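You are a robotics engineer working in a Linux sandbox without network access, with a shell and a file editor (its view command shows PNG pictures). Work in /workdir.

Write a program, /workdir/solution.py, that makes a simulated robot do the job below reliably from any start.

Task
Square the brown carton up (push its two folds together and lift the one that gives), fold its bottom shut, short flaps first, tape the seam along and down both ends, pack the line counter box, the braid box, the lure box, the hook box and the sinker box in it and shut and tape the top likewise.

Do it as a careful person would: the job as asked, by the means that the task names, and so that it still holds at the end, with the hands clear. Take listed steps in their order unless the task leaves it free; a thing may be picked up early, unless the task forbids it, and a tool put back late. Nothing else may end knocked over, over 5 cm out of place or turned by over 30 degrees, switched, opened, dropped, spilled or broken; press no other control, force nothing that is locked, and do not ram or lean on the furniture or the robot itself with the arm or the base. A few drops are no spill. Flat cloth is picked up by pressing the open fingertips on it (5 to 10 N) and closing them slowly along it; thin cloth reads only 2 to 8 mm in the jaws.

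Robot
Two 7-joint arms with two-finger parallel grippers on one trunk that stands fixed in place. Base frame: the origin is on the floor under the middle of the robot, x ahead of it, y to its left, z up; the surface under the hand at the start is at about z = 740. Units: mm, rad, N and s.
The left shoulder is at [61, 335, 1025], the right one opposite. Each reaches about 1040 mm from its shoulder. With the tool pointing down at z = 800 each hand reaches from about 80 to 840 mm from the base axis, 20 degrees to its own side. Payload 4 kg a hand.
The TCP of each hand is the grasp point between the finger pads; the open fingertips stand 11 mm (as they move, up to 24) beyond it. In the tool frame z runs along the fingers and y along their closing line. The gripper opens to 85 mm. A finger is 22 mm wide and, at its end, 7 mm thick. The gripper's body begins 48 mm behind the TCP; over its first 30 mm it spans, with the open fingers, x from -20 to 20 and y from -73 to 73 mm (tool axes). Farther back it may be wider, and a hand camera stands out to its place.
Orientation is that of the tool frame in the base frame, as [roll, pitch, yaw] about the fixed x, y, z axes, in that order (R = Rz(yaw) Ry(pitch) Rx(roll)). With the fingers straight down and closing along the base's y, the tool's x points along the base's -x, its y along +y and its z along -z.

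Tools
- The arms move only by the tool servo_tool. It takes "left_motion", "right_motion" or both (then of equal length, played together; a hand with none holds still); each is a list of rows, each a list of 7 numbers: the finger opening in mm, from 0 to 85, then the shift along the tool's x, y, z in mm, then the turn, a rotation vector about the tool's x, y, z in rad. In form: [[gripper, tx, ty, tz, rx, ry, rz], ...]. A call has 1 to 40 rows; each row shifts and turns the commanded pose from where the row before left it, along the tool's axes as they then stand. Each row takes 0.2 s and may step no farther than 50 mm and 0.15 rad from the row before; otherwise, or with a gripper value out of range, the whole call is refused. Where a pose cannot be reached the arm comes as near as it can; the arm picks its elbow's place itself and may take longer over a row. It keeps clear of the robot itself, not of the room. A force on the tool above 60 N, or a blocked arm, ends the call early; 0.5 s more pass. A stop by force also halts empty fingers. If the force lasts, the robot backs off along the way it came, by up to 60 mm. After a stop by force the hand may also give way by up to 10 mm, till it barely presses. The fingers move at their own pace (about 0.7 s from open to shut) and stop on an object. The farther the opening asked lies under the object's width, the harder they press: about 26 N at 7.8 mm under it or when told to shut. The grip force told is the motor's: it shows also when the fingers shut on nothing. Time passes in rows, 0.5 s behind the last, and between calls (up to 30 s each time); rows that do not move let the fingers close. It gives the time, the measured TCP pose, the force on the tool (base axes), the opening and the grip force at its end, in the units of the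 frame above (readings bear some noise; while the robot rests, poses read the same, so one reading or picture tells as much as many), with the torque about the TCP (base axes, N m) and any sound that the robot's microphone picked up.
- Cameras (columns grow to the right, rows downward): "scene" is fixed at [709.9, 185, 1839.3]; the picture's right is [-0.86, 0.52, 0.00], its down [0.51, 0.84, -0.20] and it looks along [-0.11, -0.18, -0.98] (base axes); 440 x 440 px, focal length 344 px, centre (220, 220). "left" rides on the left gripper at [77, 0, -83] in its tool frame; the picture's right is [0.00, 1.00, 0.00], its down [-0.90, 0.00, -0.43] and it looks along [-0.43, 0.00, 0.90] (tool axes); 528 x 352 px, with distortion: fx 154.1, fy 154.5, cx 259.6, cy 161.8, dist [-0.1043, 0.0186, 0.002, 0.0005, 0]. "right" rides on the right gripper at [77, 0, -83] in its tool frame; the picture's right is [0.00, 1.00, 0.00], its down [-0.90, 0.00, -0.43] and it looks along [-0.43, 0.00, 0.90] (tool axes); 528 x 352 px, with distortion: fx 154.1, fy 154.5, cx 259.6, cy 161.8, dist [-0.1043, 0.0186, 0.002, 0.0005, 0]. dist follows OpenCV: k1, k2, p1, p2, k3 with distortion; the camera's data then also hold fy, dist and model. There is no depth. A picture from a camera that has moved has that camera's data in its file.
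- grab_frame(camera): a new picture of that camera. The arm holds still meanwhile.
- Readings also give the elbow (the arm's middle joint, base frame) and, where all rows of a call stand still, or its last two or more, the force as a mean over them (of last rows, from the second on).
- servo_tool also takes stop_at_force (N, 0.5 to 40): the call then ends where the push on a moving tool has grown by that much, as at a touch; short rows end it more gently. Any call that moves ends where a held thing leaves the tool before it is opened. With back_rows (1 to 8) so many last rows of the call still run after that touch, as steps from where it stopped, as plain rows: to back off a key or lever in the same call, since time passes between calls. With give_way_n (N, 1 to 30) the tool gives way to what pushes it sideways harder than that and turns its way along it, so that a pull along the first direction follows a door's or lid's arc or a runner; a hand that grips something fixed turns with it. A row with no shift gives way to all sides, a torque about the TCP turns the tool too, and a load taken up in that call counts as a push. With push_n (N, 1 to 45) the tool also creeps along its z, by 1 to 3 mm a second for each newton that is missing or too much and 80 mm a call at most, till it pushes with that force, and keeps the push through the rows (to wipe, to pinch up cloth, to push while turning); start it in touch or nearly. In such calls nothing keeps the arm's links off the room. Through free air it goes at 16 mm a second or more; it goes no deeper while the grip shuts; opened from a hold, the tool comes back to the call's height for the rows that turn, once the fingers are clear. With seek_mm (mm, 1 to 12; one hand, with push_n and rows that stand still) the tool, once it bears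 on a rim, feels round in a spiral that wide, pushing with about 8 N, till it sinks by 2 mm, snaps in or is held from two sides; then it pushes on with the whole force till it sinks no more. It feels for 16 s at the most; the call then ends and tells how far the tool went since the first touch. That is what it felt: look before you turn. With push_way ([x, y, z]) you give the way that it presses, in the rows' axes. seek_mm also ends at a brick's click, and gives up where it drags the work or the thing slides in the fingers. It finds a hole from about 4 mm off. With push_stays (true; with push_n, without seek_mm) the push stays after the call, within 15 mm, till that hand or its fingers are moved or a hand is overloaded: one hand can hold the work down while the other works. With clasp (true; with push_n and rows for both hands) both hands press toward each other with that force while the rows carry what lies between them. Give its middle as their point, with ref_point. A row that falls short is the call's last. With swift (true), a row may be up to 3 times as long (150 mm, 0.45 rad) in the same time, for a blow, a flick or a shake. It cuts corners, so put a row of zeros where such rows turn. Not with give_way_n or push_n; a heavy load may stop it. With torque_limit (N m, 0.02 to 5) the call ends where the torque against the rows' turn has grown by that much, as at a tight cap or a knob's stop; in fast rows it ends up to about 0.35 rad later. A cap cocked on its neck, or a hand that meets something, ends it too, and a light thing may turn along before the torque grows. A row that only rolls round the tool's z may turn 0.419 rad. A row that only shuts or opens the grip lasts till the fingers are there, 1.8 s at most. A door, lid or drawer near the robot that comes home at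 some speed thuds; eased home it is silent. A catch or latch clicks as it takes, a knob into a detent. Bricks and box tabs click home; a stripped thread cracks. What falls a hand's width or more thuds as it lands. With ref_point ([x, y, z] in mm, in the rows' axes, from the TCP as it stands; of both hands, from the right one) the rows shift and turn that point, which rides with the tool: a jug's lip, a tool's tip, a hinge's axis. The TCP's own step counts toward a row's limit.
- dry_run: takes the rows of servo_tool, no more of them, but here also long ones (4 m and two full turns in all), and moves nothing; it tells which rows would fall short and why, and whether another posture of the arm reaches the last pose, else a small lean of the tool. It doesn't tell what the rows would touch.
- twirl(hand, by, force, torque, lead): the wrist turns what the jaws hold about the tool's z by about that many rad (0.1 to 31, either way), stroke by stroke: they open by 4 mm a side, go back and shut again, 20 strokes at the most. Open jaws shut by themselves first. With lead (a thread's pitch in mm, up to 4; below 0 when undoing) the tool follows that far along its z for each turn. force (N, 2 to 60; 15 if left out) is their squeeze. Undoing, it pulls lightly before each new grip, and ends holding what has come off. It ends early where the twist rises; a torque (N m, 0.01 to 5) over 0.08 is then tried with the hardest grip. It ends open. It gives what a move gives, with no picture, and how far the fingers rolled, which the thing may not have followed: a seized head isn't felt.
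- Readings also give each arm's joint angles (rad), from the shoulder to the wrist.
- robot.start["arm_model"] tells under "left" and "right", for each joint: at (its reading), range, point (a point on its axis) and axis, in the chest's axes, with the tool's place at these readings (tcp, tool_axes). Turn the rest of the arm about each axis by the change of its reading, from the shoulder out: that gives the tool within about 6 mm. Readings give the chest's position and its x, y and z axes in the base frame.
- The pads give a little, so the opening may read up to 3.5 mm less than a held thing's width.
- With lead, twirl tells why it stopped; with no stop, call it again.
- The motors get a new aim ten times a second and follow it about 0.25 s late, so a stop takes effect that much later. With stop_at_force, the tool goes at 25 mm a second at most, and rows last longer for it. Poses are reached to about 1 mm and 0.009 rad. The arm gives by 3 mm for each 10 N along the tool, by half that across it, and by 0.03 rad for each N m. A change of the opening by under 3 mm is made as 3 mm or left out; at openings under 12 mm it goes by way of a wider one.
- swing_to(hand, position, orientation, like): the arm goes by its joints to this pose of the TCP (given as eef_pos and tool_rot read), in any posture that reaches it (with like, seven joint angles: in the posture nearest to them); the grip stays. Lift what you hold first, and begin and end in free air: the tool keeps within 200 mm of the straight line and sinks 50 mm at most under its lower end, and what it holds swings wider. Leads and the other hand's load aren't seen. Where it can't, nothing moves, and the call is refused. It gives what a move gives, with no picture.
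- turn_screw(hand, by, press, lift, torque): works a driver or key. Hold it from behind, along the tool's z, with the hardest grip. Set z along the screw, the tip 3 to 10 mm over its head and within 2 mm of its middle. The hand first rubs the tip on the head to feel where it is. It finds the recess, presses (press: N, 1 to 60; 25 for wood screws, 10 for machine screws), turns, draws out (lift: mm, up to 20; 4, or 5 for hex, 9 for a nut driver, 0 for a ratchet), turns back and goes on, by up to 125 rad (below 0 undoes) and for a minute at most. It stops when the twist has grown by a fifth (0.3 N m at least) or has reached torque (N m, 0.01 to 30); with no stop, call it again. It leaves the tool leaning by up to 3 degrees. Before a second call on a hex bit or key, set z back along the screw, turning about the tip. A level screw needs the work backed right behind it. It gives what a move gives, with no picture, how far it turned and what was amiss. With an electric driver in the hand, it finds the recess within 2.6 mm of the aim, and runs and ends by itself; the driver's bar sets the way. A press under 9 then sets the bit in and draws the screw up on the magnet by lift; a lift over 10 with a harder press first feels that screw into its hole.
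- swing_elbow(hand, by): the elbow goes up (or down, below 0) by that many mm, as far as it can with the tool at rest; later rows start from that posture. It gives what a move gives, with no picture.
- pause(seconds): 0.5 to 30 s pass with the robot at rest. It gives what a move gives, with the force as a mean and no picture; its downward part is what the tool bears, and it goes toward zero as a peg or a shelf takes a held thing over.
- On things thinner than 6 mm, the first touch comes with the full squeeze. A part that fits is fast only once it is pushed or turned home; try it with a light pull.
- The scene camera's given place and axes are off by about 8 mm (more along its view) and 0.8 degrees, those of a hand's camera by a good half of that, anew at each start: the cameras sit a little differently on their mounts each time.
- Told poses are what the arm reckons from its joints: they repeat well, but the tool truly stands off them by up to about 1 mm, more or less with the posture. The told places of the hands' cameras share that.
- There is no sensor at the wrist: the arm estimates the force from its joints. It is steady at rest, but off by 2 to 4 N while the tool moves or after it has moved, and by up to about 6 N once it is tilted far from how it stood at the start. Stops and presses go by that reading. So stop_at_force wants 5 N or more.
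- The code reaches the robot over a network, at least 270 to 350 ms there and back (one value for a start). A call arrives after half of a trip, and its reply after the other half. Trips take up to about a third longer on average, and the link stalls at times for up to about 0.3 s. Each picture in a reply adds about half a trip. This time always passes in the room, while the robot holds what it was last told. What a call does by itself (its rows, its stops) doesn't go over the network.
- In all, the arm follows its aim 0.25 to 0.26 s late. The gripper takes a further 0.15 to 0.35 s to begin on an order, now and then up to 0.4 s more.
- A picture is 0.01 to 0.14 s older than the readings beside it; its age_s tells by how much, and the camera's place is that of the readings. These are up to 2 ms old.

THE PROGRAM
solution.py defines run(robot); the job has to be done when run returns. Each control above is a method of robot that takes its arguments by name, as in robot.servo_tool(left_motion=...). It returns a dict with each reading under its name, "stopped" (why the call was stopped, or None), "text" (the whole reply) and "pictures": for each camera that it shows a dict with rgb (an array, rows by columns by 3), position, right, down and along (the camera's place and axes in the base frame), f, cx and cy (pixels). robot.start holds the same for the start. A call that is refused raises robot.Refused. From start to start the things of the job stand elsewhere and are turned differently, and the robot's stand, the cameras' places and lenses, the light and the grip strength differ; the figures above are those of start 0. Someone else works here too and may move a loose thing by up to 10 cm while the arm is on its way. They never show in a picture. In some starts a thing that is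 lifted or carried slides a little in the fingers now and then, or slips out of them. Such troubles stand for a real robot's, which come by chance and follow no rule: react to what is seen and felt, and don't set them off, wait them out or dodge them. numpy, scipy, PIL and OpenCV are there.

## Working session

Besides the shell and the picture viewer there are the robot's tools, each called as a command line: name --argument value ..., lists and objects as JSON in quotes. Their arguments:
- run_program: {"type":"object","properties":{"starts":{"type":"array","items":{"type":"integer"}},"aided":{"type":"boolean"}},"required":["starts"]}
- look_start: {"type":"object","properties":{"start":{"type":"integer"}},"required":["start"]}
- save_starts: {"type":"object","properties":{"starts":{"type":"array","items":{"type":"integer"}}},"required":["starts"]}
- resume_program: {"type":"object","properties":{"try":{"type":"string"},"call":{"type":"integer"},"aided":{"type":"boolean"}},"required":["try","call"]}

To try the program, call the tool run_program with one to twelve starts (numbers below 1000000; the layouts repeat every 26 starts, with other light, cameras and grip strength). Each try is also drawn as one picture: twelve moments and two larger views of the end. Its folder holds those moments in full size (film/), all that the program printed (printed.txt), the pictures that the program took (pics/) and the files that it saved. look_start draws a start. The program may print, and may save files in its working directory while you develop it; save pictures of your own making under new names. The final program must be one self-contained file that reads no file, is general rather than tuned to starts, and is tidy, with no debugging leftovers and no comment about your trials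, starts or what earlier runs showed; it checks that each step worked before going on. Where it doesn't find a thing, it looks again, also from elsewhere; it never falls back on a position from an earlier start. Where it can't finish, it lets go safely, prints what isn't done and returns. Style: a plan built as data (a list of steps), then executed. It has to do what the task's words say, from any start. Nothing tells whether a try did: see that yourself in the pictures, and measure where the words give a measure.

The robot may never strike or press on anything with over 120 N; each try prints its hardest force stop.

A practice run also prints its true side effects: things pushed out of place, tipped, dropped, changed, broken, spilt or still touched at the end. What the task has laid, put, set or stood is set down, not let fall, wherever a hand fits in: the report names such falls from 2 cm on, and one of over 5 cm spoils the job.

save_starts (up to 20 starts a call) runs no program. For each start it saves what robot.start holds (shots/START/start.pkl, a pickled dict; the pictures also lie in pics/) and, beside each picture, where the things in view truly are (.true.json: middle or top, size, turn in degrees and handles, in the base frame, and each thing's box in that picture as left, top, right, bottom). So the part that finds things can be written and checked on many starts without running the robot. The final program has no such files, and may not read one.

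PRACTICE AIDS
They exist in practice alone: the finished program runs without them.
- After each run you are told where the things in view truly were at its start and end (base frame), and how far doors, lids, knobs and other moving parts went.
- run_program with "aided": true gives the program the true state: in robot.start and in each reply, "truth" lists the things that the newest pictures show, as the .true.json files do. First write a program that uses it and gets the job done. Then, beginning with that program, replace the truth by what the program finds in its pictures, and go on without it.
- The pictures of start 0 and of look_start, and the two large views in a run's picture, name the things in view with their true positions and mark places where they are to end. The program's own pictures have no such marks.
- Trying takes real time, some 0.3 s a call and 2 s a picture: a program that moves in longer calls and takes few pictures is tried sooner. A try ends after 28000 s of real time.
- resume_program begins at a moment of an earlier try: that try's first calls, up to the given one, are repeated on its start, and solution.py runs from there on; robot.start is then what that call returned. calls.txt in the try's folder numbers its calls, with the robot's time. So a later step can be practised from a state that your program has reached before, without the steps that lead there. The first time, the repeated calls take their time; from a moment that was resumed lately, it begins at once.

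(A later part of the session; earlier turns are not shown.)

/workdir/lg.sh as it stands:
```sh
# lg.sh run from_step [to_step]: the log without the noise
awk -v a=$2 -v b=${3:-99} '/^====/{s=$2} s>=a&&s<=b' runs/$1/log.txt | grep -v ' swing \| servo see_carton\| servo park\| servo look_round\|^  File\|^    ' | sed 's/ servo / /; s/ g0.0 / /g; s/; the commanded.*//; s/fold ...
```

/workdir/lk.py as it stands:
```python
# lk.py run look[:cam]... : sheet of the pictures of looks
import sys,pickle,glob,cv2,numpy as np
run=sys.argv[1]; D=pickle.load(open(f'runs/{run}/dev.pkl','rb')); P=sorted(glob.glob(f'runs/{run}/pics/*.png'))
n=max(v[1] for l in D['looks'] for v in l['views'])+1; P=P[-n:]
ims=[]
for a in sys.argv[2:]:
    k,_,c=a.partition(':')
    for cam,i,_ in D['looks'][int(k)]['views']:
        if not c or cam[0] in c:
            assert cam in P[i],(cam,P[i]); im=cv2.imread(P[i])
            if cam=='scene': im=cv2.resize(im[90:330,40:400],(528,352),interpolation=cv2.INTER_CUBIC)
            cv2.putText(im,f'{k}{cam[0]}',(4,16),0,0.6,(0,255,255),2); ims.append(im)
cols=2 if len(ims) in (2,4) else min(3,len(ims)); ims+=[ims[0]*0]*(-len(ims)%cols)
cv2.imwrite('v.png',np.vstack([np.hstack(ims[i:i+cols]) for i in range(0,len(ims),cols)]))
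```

run_program --starts '[108,110,111,112,113,114,142,117]' --aided true

```text
start 108: the program ran to its end; ended at 1260 s after 600 calls; force stops 0; side effects: none; picture: runs/051_start108/film.png
truly, at the start (base frame, mm): line counter box middle [513.0, -251.0, 760.0], turned 64.0 degrees; brown carton inside top [619.0, 230.0, 818.0], turned -135.0 degrees; braid box middle [497.0, -80.0, 758.0], turned -42.0 degrees; lure box middle [428.0, -128.0, 754.0], turned 106.0 degrees; hook box middle [606.0, -115.0, 752.0], turned -115.0 degrees; sinker box middle [336.0, 93.0, 754.0], turned 129.0 degrees; brown carton left bottom flap middle [615.0, 283.0, 748.0], turned to 0.0 degrees (shut 90.0, open 0.0); brown carton front bottom flap middle [588.0, 261.0, 742.0], turned to 0.0 degrees (shut 90.0, open 0.0); brown carton left wall middle [675.0, 223.0, 748.0], turned to 2.0 degrees (shut 90.0, open 0.0); brown carton back top flap middle [607.0, 29.0, 751.0], turned to 0.0 degrees (shut 90.0, open 0.0); brown carton back bottom flap middle [482.0, 155.0, 751.0], turned to 0.0 degrees (shut 90.0, open 0.0); brown carton back wall middle [545.0, 92.0, 751.0], turned to 178.0 degrees (shut 90.0, open 0.0); brown carton left top flap middle [735.0, 163.0, 748.0], turned to 0.0 degrees (shut 90.0, open 0.0); brown carton front top flap middle [713.0, 135.0, 742.0], turned to 0.0 degrees (shut 90.0, open 0.0); carton leaflet middle [834.0, -226.0, 825.0], turned -135.0 degrees
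truly, at the end (base frame, mm): brown carton middle [702.0, 124.0, 792.0], turned -82.0 degrees; brown carton left wall middle [611.0, 221.0, 792.0], turned to 87.6 degrees (shut 90.0, open 0.0)
truly, parts that move: brown carton left bottom flap turns from 90 (shut) to 0 (open) degrees: 0 at the start, 0 to 135.7 on the way, 89.7 at the end; brown carton front bottom flap turns from 90 (shut) to 0 (open) degrees: 0 at the start, 0 to 90.3 on the way, 90 at the end; brown carton left wall turns from 90 (shut) to 0 (open) degrees: 2 at the start, 2 to 135 on the way, 87.6 at the end; brown carton back top flap turns from 90 (shut) to 0 (open) degrees: 0 at the start, -4.2 to 90.7 on the way, 90.2 at the end; brown carton back bottom flap turns from 90 (shut) to 0 (open) degrees: 0 at the start, -2.6 to 90.3 on the way, 89.6 at the end; brown carton back wall turns from 90 (shut) to 0 (open) degrees: 178 at the start, 45 to 178 on the way, 92.4 at the end; brown carton left top flap turns from 90 (shut) to 0 (open) degrees: 0 at the start, 0 to 132.2 on the way, 90 at the end; brown carton front top flap turns from 90 (shut) to 0 (open) degrees: 0 at the start, 0 to 90.3 on the way, 90.3 at the end
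done 18

start 110: the program ran to its end; ended at 98 s after 32 calls; force stops 0; side effects: none; picture: runs/051_start110/film.png
truly, at the start (base frame, mm): line counter box middle [597.0, -161.0, 760.0], turned -59.0 degrees; brown carton inside top [650.0, 355.0, 818.0], turned -140.0 degrees; braid box middle [507.0, -26.0, 758.0], turned -80.0 degrees; lure box middle [681.0, -64.0, 754.0], turned 34.0 degrees; hook box middle [422.0, 21.0, 752.0], turned 32.0 degrees; sinker box middle [345.0, 71.0, 754.0], turned 42.0 degrees; brown carton back bottom flap middle [506.0, 293.0, 751.0], turned to 0.0 degrees (shut 90.0, open 0.0); brown carton front bottom flap middle [622.0, 389.0, 742.0], turned to 0.0 degrees (shut 90.0, open 0.0); brown carton right bottom flap middle [482.0, 267.0, 744.0], turned to -0.0 degrees (shut 90.0, open 0.0); brown carton left bottom flap middle [651.0, 408.0, 748.0], turned to 0.0 degrees (shut 90.0, open 0.0); brown carton back wall middle [563.0, 225.0, 751.0], turned to 178.0 degrees (shut 90.0, open 0.0); brown carton back top flap middle [620.0, 156.0, 751.0], turned to 0.0 degrees (shut 90.0, open 0.0); brown carton right wall middle [536.0, 202.0, 744.0], turned to 2.0 degrees (shut 90.0, open 0.0); brown carton left wall middle [705.0, 343.0, 748.0], turned to 2.0 degrees (shut 90.0, open 0.0); brown carton front top flap middle [735.0, 252.0, 742.0], turned to 0.0 degrees (shut 90.0, open 0.0); brown carton left top flap middle [760.0, 278.0, 748.0], turned to 0.0 degrees (shut 90.0, open 0.0)
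truly, at the end (base frame, mm): line counter box middle [597.0, -161.0, 760.0], turned -59.0 degrees; brown carton inside top [650.0, 355.0, 818.0], turned -140.0 degrees; braid box middle [507.0, -26.0, 758.0], turned -80.0 degrees; lure box middle [681.0, -64.0, 754.0], turned 34.0 degrees; hook box middle [422.0, 21.0, 752.0], turned 32.0 degrees; sinker box middle [345.0, 71.0, 754.0], turned 42.0 degrees; brown carton left wall middle [705.0, 343.0, 748.0], turned to 2.0 degrees (shut 90.0, open 0.0); brown carton left bottom flap middle [651.0, 408.0, 748.0], turned to 0.0 degrees (shut 90.0, open 0.0); brown carton left top flap middle [760.0, 278.0, 748.0], turned to 0.0 degrees (shut 90.0, open 0.0); brown carton front bottom flap middle [622.0, 389.0, 742.0], turned to 0.0 degrees (shut 90.0, open 0.0); brown carton front top flap middle [735.0, 252.0, 742.0], turned to 0.0 degrees (shut 90.0, open 0.0); brown carton back wall middle [563.0, 225.0, 751.0], turned to 178.0 degrees (shut 90.0, open 0.0); brown carton back bottom flap middle [506.0, 293.0, 751.0], turned to 0.0 degrees (shut 90.0, open 0.0); brown carton back top flap middle [620.0, 156.0, 751.0], turned to 0.0 degrees (shut 90.0, open 0.0); red tape gun middle [1029.0, 199.0, 769.0], turned -55.0 degrees; clip-on line counter middle [1072.0, 424.0, 768.0], turned -135.0 degrees
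truly, parts that move: brown carton back bottom flap turns from 90 (shut) to 0 (open) degrees: 0 at the start, 0 to 0 on the way, 0 at the end; brown carton front bottom flap turns from 90 (shut) to 0 (open) degrees: 0 at the start, 0 to 0 on the way, 0 at the end; brown carton right bottom flap turns from 90 (shut) to 0 (open) degrees: -0 at the start, -0 to -0 on the way, -0 at the end; brown carton left bottom flap turns from 90 (shut) to 0 (open) degrees: 0 at the start, 0 to 0 on the way, 0 at the end; brown carton back wall turns from 90 (shut) to 0 (open) degrees: 178 at the start, 178 to 178 on the way, 178 at the end; brown carton back top flap turns from 90 (shut) to 0 (open) degrees: 0 at the start, 0 to 0 on the way, 0 at the end; brown carton right wall turns from 90 (shut) to 0 (open) degrees: 2 at the start, 2 to 2 on the way, 2 at the end; brown carton left wall turns from 90 (shut) to 0 (open) degrees: 2 at the start, 2 to 2 on the way, 2 at the end
FAILED step 1 NoWay('the right arm finds no way to [ 513.  184.  841.]')

start 111: the program ran to its end; ended at 1271 s after 609 calls; force stops 0; side effects: none; picture: runs/051_start111/film.png
truly, at the start (base frame, mm): line counter box middle [595.0, -283.0, 760.0], turned -123.0 degrees; brown carton inside top [690.0, 159.0, 818.0], turned -135.0 degrees; braid box middle [571.0, -156.0, 758.0], turned -125.0 degrees; lure box middle [685.0, -199.0, 754.0], turned 129.0 degrees; hook box middle [470.0, -115.0, 752.0], turned 41.0 degrees; sinker box middle [358.0, -51.0, 754.0], turned -26.0 degrees; brown carton back bottom flap middle [552.0, 84.0, 751.0], turned to 0.0 degrees (shut 90.0, open 0.0); brown carton front bottom flap middle [658.0, 190.0, 742.0], turned to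 0.0 degrees (shut 90.0, open 0.0); brown carton left bottom flap middle [686.0, 212.0, 748.0], turned to 0.0 degrees (shut 90.0, open 0.0); brown carton back top flap middle [678.0, -42.0, 751.0], turned to 0.0 degrees (shut 90.0, open 0.0); brown carton back wall middle [615.0, 21.0, 751.0], turned to 178.0 degrees (shut 90.0, open 0.0); brown carton left wall middle [746.0, 152.0, 748.0], turned to 2.0 degrees (shut 90.0, open 0.0)
truly, at the end (base frame, mm): brown carton middle [709.0, 102.0, 792.0], turned -86.0 degrees
truly, parts that move: brown carton back bottom flap turns from 90 (shut) to 0 (open) degrees: 0 at the start, -2.6 to 90.3 on the way, 90 at the end; brown carton front bottom flap turns from 90 (shut) to 0 (open) degrees: 0 at the start, 0 to 90.3 on the way, 90 at the end; brown carton left bottom flap turns from 90 (shut) to 0 (open) degrees: 0 at the start, 0 to 129.7 on the way, 89.7 at the end; brown carton back top flap turns from 90 (shut) to 0 (open) degrees: 0 at the start, -4.6 to 90.3 on the way, 90.1 at the end; brown carton back wall turns from 90 (shut) to 0 (open) degrees: 178 at the start, 45 to 178 on the way, 92.3 at the end; brown carton left wall turns from 90 (shut) to 0 (open) degrees: 2 at the start, 2 to 135 on the way, 87.7 at the end; brown carton left top flap turns from 90 (shut) to 0 (open) degrees: 0 at the start, 0 to 130.7 on the way, 90 at the end; brown carton front top flap turns from 90 (shut) to 0 (open) degrees: 0 at the start, -0.1 to 90.3 on the way, 90.3 at the end
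done 18

start 112: the program ran to its end; ended at 1240 s after 592 calls; force stops 0; side effects: none; picture: runs/051_start112/film.png
truly, at the start (base frame, mm): line counter box middle [550.0, -197.0, 760.0], turned 93.0 degrees; brown carton inside top [618.0, 234.0, 818.0], turned -112.0 degrees; braid box middle [465.0, -103.0, 758.0], turned 135.0 degrees; lure box middle [409.0, 95.0, 754.0], turned -100.0 degrees; hook box middle [298.0, 1.0, 752.0], turned 160.0 degrees; sinker box middle [630.0, -94.0, 754.0], turned -65.0 degrees; brown carton left bottom flap middle [594.0, 282.0, 748.0], turned to 0.0 degrees (shut 90.0, open 0.0); brown carton front bottom flap middle [577.0, 251.0, 742.0], turned to 0.0 degrees (shut 90.0, open 0.0); brown carton back wall middle [603.0, 78.0, 751.0], turned to 178.0 degrees (shut 90.0, open 0.0); brown carton back bottom flap middle [521.0, 112.0, 751.0], turned to 0.0 degrees (shut 90.0, open 0.0); brown carton back top flap middle [685.0, 45.0, 751.0], turned to 0.0 degrees (shut 90.0, open 0.0); brown carton left wall middle [673.0, 250.0, 748.0], turned to 2.0 degrees (shut 90.0, open 0.0); carton leaflet middle [837.0, -215.0, 825.0], turned -134.0 degrees; brown carton left top flap middle [751.0, 218.0, 748.0], turned to 0.0 degrees (shut 90.0, open 0.0); brown carton front top flap middle [742.0, 184.0, 742.0], turned to 0.0 degrees (shut 90.0, open 0.0)
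truly, at the end (base frame, mm): brown carton middle [688.0, 146.0, 792.0], turned -77.0 degrees; brown carton left wall middle [588.0, 234.0, 792.0], turned to 87.6 degrees (shut 90.0, open 0.0); brown carton left top flap middle [599.0, 197.0, 839.0], turned to 90.0 degrees (shut 90.0, open 0.0)
truly, parts that move: brown carton left bottom flap turns from 90 (shut) to 0 (open) degrees: 0 at the start, 0 to 132.9 on the way, 89.7 at the end; brown carton front bottom flap turns from 90 (shut) to 0 (open) degrees: 0 at the start, 0 to 90.3 on the way, 90 at the end; brown carton back wall turns from 90 (shut) to 0 (open) degrees: 178 at the start, 45 to 178 on the way, 92.4 at the end; brown carton back bottom flap turns from 90 (shut) to 0 (open) degrees: 0 at the start, -2.5 to 90.3 on the way, 90 at the end; brown carton back top flap turns from 90 (shut) to 0 (open) degrees: 0 at the start, -4.3 to 90.5 on the way, 90.2 at the end; brown carton left wall turns from 90 (shut) to 0 (open) degrees: 2 at the start, 2 to 135 on the way, 87.6 at the end; brown carton left top flap turns from 90 (shut) to 0 (open) degrees: 0 at the start, 0 to 132.8 on the way, 90 at the end; brown carton front top flap turns from 90 (shut) to 0 (open) degrees: 0 at the start, -0.3 to 90.3 on the way, 90.3 at the end
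done 18

start 113: the program ran to its end; ended at 1199 s after 560 calls; force stops 0; side effects: none; picture: runs/051_start113/film.png
truly, at the start (base frame, mm): line counter box middle [534.0, -229.0, 760.0], turned 41.0 degrees; brown carton inside top [577.0, 243.0, 818.0], turned -141.0 degrees; braid box middle [651.0, -24.0, 758.0], turned 134.0 degrees; lure box middle [387.0, -92.0, 754.0], turned -119.0 degrees; hook box middle [347.0, -26.0, 752.0], turned 43.0 degrees; sinker box middle [445.0, -155.0, 754.0], turned 170.0 degrees; brown carton back bottom flap middle [433.0, 183.0, 751.0], turned to 0.0 degrees (shut 90.0, open 0.0); brown carton front bottom flap middle [549.0, 277.0, 742.0], turned to 0.0 degrees (shut 90.0, open 0.0); brown carton left bottom flap middle [579.0, 296.0, 748.0], turned to 0.0 degrees (shut 90.0, open 0.0); brown carton back wall middle [489.0, 114.0, 751.0], turned to 178.0 degrees (shut 90.0, open 0.0); brown carton back top flap middle [545.0, 45.0, 751.0], turned to 0.0 degrees (shut 90.0, open 0.0); brown carton left wall middle [632.0, 230.0, 748.0], turned to 2.0 degrees (shut 90.0, open 0.0); brown carton left top flap middle [686.0, 164.0, 748.0], turned to 0.0 degrees (shut 90.0, open 0.0); brown carton front top flap middle [661.0, 139.0, 742.0], turned to 0.0 degrees (shut 90.0, open 0.0)
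truly, at the end (base frame, mm): brown carton middle [686.0, 203.0, 792.0], turned -71.0 degrees; brown carton left wall middle [578.0, 281.0, 792.0], turned to 87.5 degrees (shut 90.0, open 0.0); brown carton left top flap middle [592.0, 246.0, 839.0], turned to 90.0 degrees (shut 90.0, open 0.0); brown carton back top flap middle [579.0, 160.0, 843.0], turned to 90.2 degrees (shut 90.0, open 0.0)
truly, parts that move: brown carton back bottom flap turns from 90 (shut) to 0 (open) degrees: 0 at the start, -2.3 to 90.3 on the way, 90 at the end; brown carton front bottom flap turns from 90 (shut) to 0 (open) degrees: 0 at the start, 0 to 90.3 on the way, 90 at the end; brown carton left bottom flap turns from 90 (shut) to 0 (open) degrees: 0 at the start, 0 to 134.4 on the way, 89.7 at the end; brown carton back wall turns from 90 (shut) to 0 (open) degrees: 178 at the start, 45 to 178 on the way, 92.5 at the end; brown carton back top flap turns from 90 (shut) to 0 (open) degrees: 0 at the start, -4.4 to 90.5 on the way, 90.2 at the end; brown carton left wall turns from 90 (shut) to 0 (open) degrees: 2 at the start, 2 to 135 on the way, 87.5 at the end; brown carton left top flap turns from 90 (shut) to 0 (open) degrees: 0 at the start, 0 to 133.3 on the way, 90 at the end; brown carton front top flap turns from 90 (shut) to 0 (open) degrees: 0 at the start, 0 to 90.3 on the way, 90.3 at the end
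done 18

start 114: the program ran to its end; ended at 1188 s after 581 calls; force stops 0; side effects: none; picture: runs/051_start114/film.png
truly, at the start (base frame, mm): line counter box middle [576.0, -106.0, 760.0], turned 50.0 degrees; brown carton inside top [690.0, 230.0, 818.0], turned -135.0 degrees; braid box middle [691.0, -142.0, 758.0], turned -36.0 degrees; lure box middle [477.0, -60.0, 754.0], turned -134.0 degrees; hook box middle [429.0, -12.0, 752.0], turned -137.0 degrees; sinker box middle [329.0, -26.0, 754.0], turned -76.0 degrees; brown carton back bottom flap middle [552.0, 155.0, 751.0], turned to 0.0 degrees (shut 90.0, open 0.0); brown carton front bottom flap middle [658.0, 261.0, 742.0], turned to 0.0 degrees (shut 90.0, open 0.0); brown carton left bottom flap middle [686.0, 283.0, 748.0], turned to 0.0 degrees (shut 90.0, open 0.0); brown carton back wall middle [615.0, 92.0, 751.0], turned to 178.0 degrees (shut 90.0, open 0.0); brown carton back top flap middle [678.0, 29.0, 751.0], turned to 0.0 degrees (shut 90.0, open 0.0); brown carton left wall middle [746.0, 223.0, 748.0], turned to 2.0 degrees (shut 90.0, open 0.0)
truly, at the end (base frame, mm): brown carton middle [710.0, 164.0, 792.0], turned -77.0 degrees; brown carton left wall middle [610.0, 252.0, 792.0], turned to 87.6 degrees (shut 90.0, open 0.0); brown carton left top flap middle [621.0, 215.0, 839.0], turned to 90.0 degrees (shut 90.0, open 0.0)
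truly, parts that move: brown carton back bottom flap turns from 90 (shut) to 0 (open) degrees: 0 at the start, -2.3 to 90.3 on the way, 90 at the end; brown carton front bottom flap turns from 90 (shut) to 0 (open) degrees: 0 at the start, 0 to 90.3 on the way, 90 at the end; brown carton left bottom flap turns from 90 (shut) to 0 (open) degrees: 0 at the start, 0 to 136.4 on the way, 89.7 at the end; brown carton back wall turns from 90 (shut) to 0 (open) degrees: 178 at the start, 45 to 178 on the way, 92.4 at the end; brown carton back top flap turns from 90 (shut) to 0 (open) degrees: 0 at the start, -4.2 to 90.4 on the way, 90.2 at the end; brown carton left wall turns from 90 (shut) to 0 (open) degrees: 2 at the start, 2 to 135 on the way, 87.6 at the end; brown carton left top flap turns from 90 (shut) to 0 (open) degrees: 0 at the start, 0 to 133.2 on the way, 90 at the end; brown carton front top flap turns from 90 (shut) to 0 (open) degrees: 0 at the start, 0 to 90.3 on the way, 90.3 at the end
done 18

start 142: the program ran to its end; ended at 1245 s after 564 calls; force stops 0; side effects: none; picture: runs/051_start142/film.png
truly, at the start (base frame, mm): line counter box middle [668.0, -205.0, 760.0], turned 123.0 degrees; brown carton inside top [708.0, 104.0, 818.0], turned -150.0 degrees; braid box middle [583.0, -278.0, 758.0], turned 70.0 degrees; lure box middle [453.0, -133.0, 754.0], turned -123.0 degrees; hook box middle [741.0, -150.0, 752.0], turned 149.0 degrees; sinker box middle [419.0, -22.0, 754.0], turned -137.0 degrees; brown carton back bottom flap middle [556.0, 68.0, 751.0], turned to 0.0 degrees (shut 90.0, open 0.0); brown carton front bottom flap middle [686.0, 143.0, 742.0], turned to 0.0 degrees (shut 90.0,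 open 0.0); brown carton back wall middle [600.0, -9.0, 751.0], turned to 178.0 degrees (shut 90.0, open 0.0); brown carton left bottom flap middle [719.0, 157.0, 748.0], turned to 0.0 degrees (shut 90.0, open 0.0); brown carton left wall middle [761.0, 83.0, 748.0], turned to 2.0 degrees (shut 90.0, open 0.0); brown carton back top flap middle [644.0, -86.0, 751.0], turned to 0.0 degrees (shut 90.0, open 0.0); brown carton front top flap middle [775.0, -11.0, 742.0], turned to 0.0 degrees (shut 90.0, open 0.0); brown carton left top flap middle [803.0, 9.0, 748.0], turned to 0.0 degrees (shut 90.0, open 0.0)
truly, at the end (base frame, mm): brown carton middle [701.0, 71.0, 792.0], turned -92.0 degrees; line counter box middle [672.0, 22.0, 767.0], turned 88.0 degrees; brown carton inside top [624.0, 73.0, 748.0], turned -92.0 degrees; braid box middle [675.0, 120.0, 765.0], turned 88.0 degrees; lure box middle [601.0, 40.0, 761.0], turned -91.0 degrees; sinker box middle [596.0, 92.0, 810.0], turned -77.0 degrees; brown carton left top flap middle [628.0, 150.0, 859.0], turned to 58.0 degrees (shut 90.0, open 0.0); brown carton right top flap middle [621.0, -4.0, 847.0], turned to 77.5 degrees (shut 90.0, open 0.0); brown carton front top flap middle [701.0, 71.0, 881.0], turned to 0.9 degrees (shut 90.0, open 0.0); brown carton back top flap middle [547.0, 69.0, 881.0], turned to -1.3 degrees (shut 90.0, open 0.0); brown carton left wall middle [627.0, 182.0, 792.0], turned to 87.6 degrees (shut 90.0, open 0.0); brown carton right wall middle [621.0, -42.0, 792.0], turned to 87.6 degrees (shut 90.0, open 0.0); brown carton back wall middle [547.0, 69.0, 792.0], turned to 92.4 degrees (shut 90.0, open 0.0); brown carton left bottom flap middle [628.0, 144.0, 745.0],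 turned to 89.7 degrees (shut 90.0, open 0.0); brown carton right bottom flap middle [621.0, -3.0, 745.0], turned to 89.7 degrees (shut 90.0, open 0.0); brown carton front bottom flap middle [663.0, 72.0, 742.0], turned to 90.0 degrees (shut 90.0, open 0.0)
truly, parts that move: brown carton back bottom flap turns from 90 (shut) to 0 (open) degrees: 0 at the start, -2.6 to 90.3 on the way, 90 at the end; brown carton front bottom flap turns from 90 (shut) to 0 (open) degrees: 0 at the start, 0 to 90.3 on the way, 90 at the end; brown carton back wall turns from 90 (shut) to 0 (open) degrees: 178 at the start, 45 to 178 on the way, 92.4 at the end; brown carton left bottom flap turns from 90 (shut) to 0 (open) degrees: 0 at the start, 0 to 131.2 on the way, 89.7 at the end; brown carton left wall turns from 90 (shut) to 0 (open) degrees: 2 at the start, 2 to 135 on the way, 87.6 at the end; brown carton back top flap turns from 90 (shut) to 0 (open) degrees: 0 at the start, -3 to 3.5 on the way, -1.3 at the end; brown carton front top flap turns from 90 (shut) to 0 (open) degrees: 0 at the start, 0 to 3.6 on the way, 0.9 at the end; brown carton left top flap turns from 90 (shut) to 0 (open) degrees: 0 at the start, 0 to 97.8 on the way, 58 at the end
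FAILED step 14 Trouble('the short flaps do not stay down')

start 117: the program ran to its end; ended at 254 s after 110 calls; force stops 0; side effects: none; picture: runs/051_start117/film.png
truly, at the start (base frame, mm): line counter box middle [637.0, -292.0, 760.0], turned 44.0 degrees; brown carton inside top [637.0, 128.0, 818.0], turned -119.0 degrees; braid box middle [755.0, -131.0, 758.0], turned 39.0 degrees; lure box middle [425.0, -132.0, 754.0], turned -124.0 degrees; hook box middle [379.0, -34.0, 752.0], turned -73.0 degrees; sinker box middle [548.0, -195.0, 754.0], turned 27.0 degrees; brown carton left bottom flap middle [619.0, 178.0, 748.0], turned to 0.0 degrees (shut 90.0, open 0.0); brown carton front bottom flap middle [598.0, 149.0, 742.0], turned to 0.0 degrees (shut 90.0, open 0.0); brown carton back wall middle [603.0, -25.0, 751.0], turned to 178.0 degrees (shut 90.0, open 0.0); brown carton back bottom flap middle [525.0, 18.0, 751.0], turned to 0.0 degrees (shut 90.0, open 0.0); brown carton back top flap middle [681.0, -68.0, 751.0], turned to 0.0 degrees (shut 90.0, open 0.0); brown carton left wall middle [693.0, 137.0, 748.0], turned to 2.0 degrees (shut 90.0, open 0.0); brown carton left top flap middle [767.0, 96.0, 748.0], turned to 0.0 degrees (shut 90.0, open 0.0); brown carton front top flap middle [754.0, 63.0, 742.0], turned to 0.0 degrees (shut 90.0, open 0.0)
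truly, at the end (base frame, mm): line counter box middle [637.0, -292.0, 760.0], turned 44.0 degrees; brown carton inside top [672.0, 167.0, 818.0], turned -124.0 degrees; braid box middle [755.0, -131.0, 758.0], turned 39.0 degrees; lure box middle [425.0, -132.0, 754.0], turned -124.0 degrees; hook box middle [379.0, -34.0, 752.0], turned -73.0 degrees; sinker box middle [548.0, -195.0, 754.0], turned 27.0 degrees; brown carton back bottom flap middle [569.0, 93.0, 836.0], turned to 0.0 degrees (shut 90.0, open 0.0); brown carton right bottom flap middle [543.0, 48.0, 788.0], turned to -0.0 degrees (shut 90.0, open 0.0); brown carton back wall middle [642.0, 43.0, 836.0], turned to 142.7 degrees (shut 90.0, open 0.0); brown carton right wall middle [614.0, 0.0, 788.0], turned to 37.3 degrees (shut 90.0, open 0.0); brown carton left bottom flap middle [667.0, 232.0, 791.0], turned to -0.0 degrees (shut 90.0, open 0.0); brown carton front bottom flap middle [635.0, 192.0, 742.0], turned to 0.3 degrees (shut 90.0, open 0.0); brown carton right top flap middle [684.0, -47.0, 788.0], turned to -0.0 degrees (shut 90.0, open 0.0)
truly, parts that move: brown carton left bottom flap turns from 90 (shut) to 0 (open) degrees: 0 at the start, 0 to 0 on the way, -0 at the end; brown carton front bottom flap turns from 90 (shut) to 0 (open) degrees: 0 at the start, 0 to 0.3 on the way, 0.3 at the end; brown carton back wall turns from 90 (shut) to 0 (open) degrees: 178 at the start, 89.3 to 178 on the way, 142.7 at the end; brown carton back bottom flap turns from 90 (shut) to 0 (open) degrees: 0 at the start, 0 to 0 on the way, 0 at the end; brown carton back top flap turns from 90 (shut) to 0 (open) degrees: 0 at the start, 0 to 0 on the way, 0 at the end; brown carton left wall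 turns from 90 (shut) to 0 (open) degrees: 2 at the start, 2 to 90.7 on the way, 37.3 at the end; brown carton left top flap turns from 90 (shut) to 0 (open) degrees: 0 at the start, 0 to 0 on the way, -0 at the end; brown carton front top flap turns from 90 (shut) to 0 (open) degrees: 0 at the start, 0 to 0 on the way, 0 at the end
FAILED step 3 Trouble('the carton is not to be seen')
```

```bash
cd /workdir; python an.py $(ls runs | tail -1 | cut -c1-3) | grep -v "SEE inside\|^8| SEE carton\|overbend.*left the tool"
```

```text
## 051_start108 done 18
  secs 0:60 1:0 2:0 3:138 4:47 5:55 6:103 7:127 8:63 9:82 10:67 11:50 12:55 13:41 14:49 15:191 16:118 17:0 18:14 refused {}
15| SEE carton #83  1s a0.51  624 109 98 | 93 91 -4 88 1 err [-1.6  1.2  0.4] | 0 2 -95 -1 1 tilt 0 BAD
15| SEE carton #84  1s a0.50  624 110 98 | 92 88 -4 86 0 err [-1.4  1.9  0.1] | -0 3 -55 -2 -0 tilt 0 BAD
15| SEE carton #85  0s a0.46  624 110 98 | 92 87 -6 86 0 err [-0.9  1.8  0.1] | -0 2 -58 -3 -1 tilt 0 BAD
15| SEE carton #86  1s a0.50  625 110 98 | 92 92 -4 90 -0 err [-1.3  1.2  0.4] | -0 2 -94 -0 -1 tilt 0 BAD
15| SEE carton #87  1s a0.48  624 110 98 | 92 88 -4 86 -0 err [-1.2  2.3  0.2] | -1 3 -57 -2 -1 tilt 0 BAD
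15| SEE carton #88  0s a0.47  624 110 98 | 92 88 -7 86 -0 err [-1.   2.1  0.3] | -0 2 -59 -3 -1 tilt 0 BAD
15| SEE carton #89  1s a0.51  625 110 98 | 92 92 -5 89 1 err [-1.4  1.2  0.4] | -0 2 -96 -1 0 tilt 0 BAD
15| SEE carton #92  1s a0.52  625 110 98 | 92 91 -6 90 2 err [-1.3  1.2  0.4] | -0 1 -96 -0 1 tilt 0 BAD
15| 530 1070s fold_long_flaps R 611 45 869 F -6 -2 16
## 051_start110 FAILED step 1 NoWay('the right arm finds no way to [ 513.  184.  841.]')
  secs 0:55 1:43 refused {}

## 051_start111 done 18
  secs 0:43 1:60 2:21 3:110 4:50 5:57 6:105 7:126 8:57 9:112 10:91 11:42 12:76 13:40 14:50 15:93 16:125 17:0 18:12 refused {}
9| 275 658s take_box R 597 -282 873 F -1 -0 0 g47.6  STOP 5 row 5 (right hand): the held thing left the tool;
12| 431 900s set_box_in L 526 22 1022 F -0 -2 0 g33.9  STOP 13 row 8 (left hand): the held thing left the tool;  heard: thud
12| SEE carton #83  0s a0.44  636 95 93 | 92 4 -4 -0 5 err [ 4.6 -1.4 -0.2] | -0 4 -3 -0 4 tilt 0
13| SEE carton #85  0s a0.45  636 95 93 | 92 4 -4 -0 5 err [ 4.6 -1.2 -0.2] | -0 4 -3 -0 4 tilt 0
## 051_start112 done 18
  secs 0:59 1:54 2:0 3:110 4:51 5:55 6:106 7:127 8:57 9:125 10:69 11:43 12:47 13:41 14:58 15:104 16:123 17:0 18:11 refused {}
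## 051_start113 done 18
  secs 0:49 1:0 2:0 3:143 4:46 5:57 6:96 7:131 8:57 9:133 10:69 11:42 12:53 13:52 14:48 15:92 16:116 17:0 18:15 refused {3: 2}
## 051_start114 done 18
  secs 0:44 1:50 2:19 3:106 4:43 5:54 6:104 7:125 8:60 9:76 10:77 11:54 12:41 13:48 14:54 15:103 16:118 17:0 18:12 refused {}
## 051_start117 FAILED step 3 Trouble('the carton is not to be seen')
  secs 0:43 1:54 2:25 3:130 refused {}
3| SEE carton #13 FAIL 5s a0.15  562 -74 56 | 88 0 0 0 0 err [-186.2    2.1    0.3] | 51 0 0 0 0 tilt 0 BAD
3| SEE carton #14 FAIL 6s a0.13  562 -74 56 | 88 0 0 0 0 err [-186.1    2.1    0.3] | 51 0 0 0 0 tilt 0 BAD
3| SEE carton #15 FAIL 6s a0.13  562 -74 56 | 88 0 0 0 0 err [-186.2    2.2    0.3] | 51 0 0 0 0 tilt 0 BAD
## 051_start142 FAILED step 14 Trouble('the short flaps do not stay down')
  secs 0:44 1:57 2:0 3:112 4:46 5:56 6:114 7:130 8:59 9:116 10:88 11:45 12:91 13:40 14:245 refused {}
9| 262 649s take_box R 668 -204 874 F 0 1 1 g48.1  STOP 5 row 5 (right hand): the held thing left the tool;
11| SEE lure box #63  0s a58 78 [ 450.2 -137.8   56.5] err [-5.6 -0.3  0.  -0.5  0. ]
```

```bash
cd /workdir; Q=1 bash lg.sh 051_start117 3 | tail -19 | cut -c1-200; Q=1 bash lg.sh 051_start110 1 | cut -c1-200; grep swing runs/051_start110/log.txt | tail -4 | cut -c1-150; python lk.py 051_start117 12:slr 13:slr
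```

```text
73 154s pop_open L 746 202 766 F 2 1 -0 g50.8 q[43 133 101 66 -98 144 -86] R 544 -103 837 F -1 -2 1 g50.4 q[31 76 -21 147 18 94 40]  
74 156s pop_open L 753 214 765 F 1 -1 2 g50.4 q[39 134 100 61 -98 146 -86] R 535 -116 819 F -1 -2 1 g50.4 q[30 76 -21 154 19 87 41]  
75 157s pop_open L 753 213 821 F 1 -0 -2 g50.8 q[37 127 100 55 -94 155 -90] R 527 -127 920 F -1 0 1 g50.4 q[26 60 -24 147 15 109 45]  
  SEE carton #12  1s a0.60  637 38 56 | 25 0 0 0 0 err [ 0.1  0.1  0. ] | -0 0 0 0 0 tilt 0 
80 162s overbend L 750 210 857 F 2 0 1 g50.8 q[37 124 104 51 -96 162 -92]  
82 166s overbend R 531 -122 877 F -2 -2 -0 g55.5 q[15 51 -13 192 -54 44 -39]  
83 168s overbend L 749 206 766 F 1 -1 -1 g50.8 q[41 133 100 64 -97 144 -86] R 548 -94 820 F -1 -2 -2 g55.5 q[18 66 -17 188 -58 31 -36]  
84 173s overbend L 674 96 765 F 1 2 0 g50.8 q[42 131 82 72 -111 158 -86] R 549 -94 905 F -1 -6 0 g56.0 q[27 50 -4 180 -49 55 -50]  
85 176s overbend R 549 -94 901 F -1 -6 3 g58.0 q[25 50 -6 182 -52 52 -48]  
86 178s overbend L 738 191 963 F 1 -0 -3 g50.8 q[65 111 126 69 -76 154 -96]  
87 183s overbend R 598 -21 856 F -1 -0 1 g54.8 q[40 70 -0 160 -48 52 -62]  
88 214s pause overbend L 738 191 963 F 2 -1 -3 g50.8 q[66 111 126 69 -76 154 -96] R 598 -21 856 F -1 -0 1 g54.8 q[40 70 -0 160 -48 52 -62]  
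89 220s overbend R 538 -109 986 F -0 -2 -1 g54.8 q[28 35 2 172 -42 77 -60]  
  SEE carton #13 FAIL 5s a0.15  562 -74 56 | 88 0 0 0 0 err [-186.2    2.1    0.3] | 51 0 0 0 0 tilt 0 BAD
  SEE carton #14 FAIL 6s a0.13  562 -74 56 | 88 0 0 0 0 err [-186.1    2.1    0.3] | 51 0 0 0 0 tilt 0 BAD
  SEE carton #15 FAIL 6s a0.13  562 -74 56 | 88 0 0 0 0 err [-186.2    2.2    0.3] | 51 0 0 0 0 tilt 0 BAD
Traceback (most recent call last):
<run_path>.Trouble: the carton is not to be seen

==== 1 slide the flat carton to a free place
28 89s slide_flat L 689 335 841 F 2 1 -1 q[54 108 120 138 -113 118 1]  
30 93s slide_flat R 471 -237 1127 F -2 2 -0 q[-43 10 -12 178 -80 128 172]  
32 98s slide_flat R 471 -237 1257 F -1 3 -1 q[-42 7 -11 140 -76 157 142]  
Traceback (most recent call last):
<run_path>.NoWay: the right arm finds no way to [ 513.  184.  841.]

1 16s swing look_round L 471 357 996 F 2 0 -1 g85.2 q[-31 39 40 190 -92 134 231]  
```

```bash
cd /workdir && wc -l src/* && cat mk.sh && ls runs | tail -20
```

```text
  138 src/10_geometry.py
  353 src/20_arms.py
  124 src/30_things.py
  287 src/40_sight.py
  237 src/50_job.py
  199 src/60_square.py
  399 src/70_shut.py
  213 src/80_pack.py
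   54 src/90_plan.py
 2004 total
#!/bin/bash
# mk.sh: final; mk.sh dev [exp.py]: with the shim
cd /workdir
if [ "$1" = dev ]; then shift
{ cat src/*.py; python3 - <<'P'
import pickle
d=pickle.load(open('/workdir/shots/0/start.pkl','rb'))
print('\nSTART0 =',{k:d[k] for k in ('arm_model','chest position','chest axes')})
P
cat dev/shim.py "$@"; } > solution.py
else cat src/*.py > solution.py; fi
cat src/*.py > lib.py
python3 -m py_compile solution.py
044_start11
044_start16
044_start2
045_start11
045_start2
045_start21
045_start5
049_start11
050_start11
050_start21
050_start24
050_start3
051_start108
051_start110
051_start111
051_start112
051_start113
051_start114
051_start117
051_start142
```

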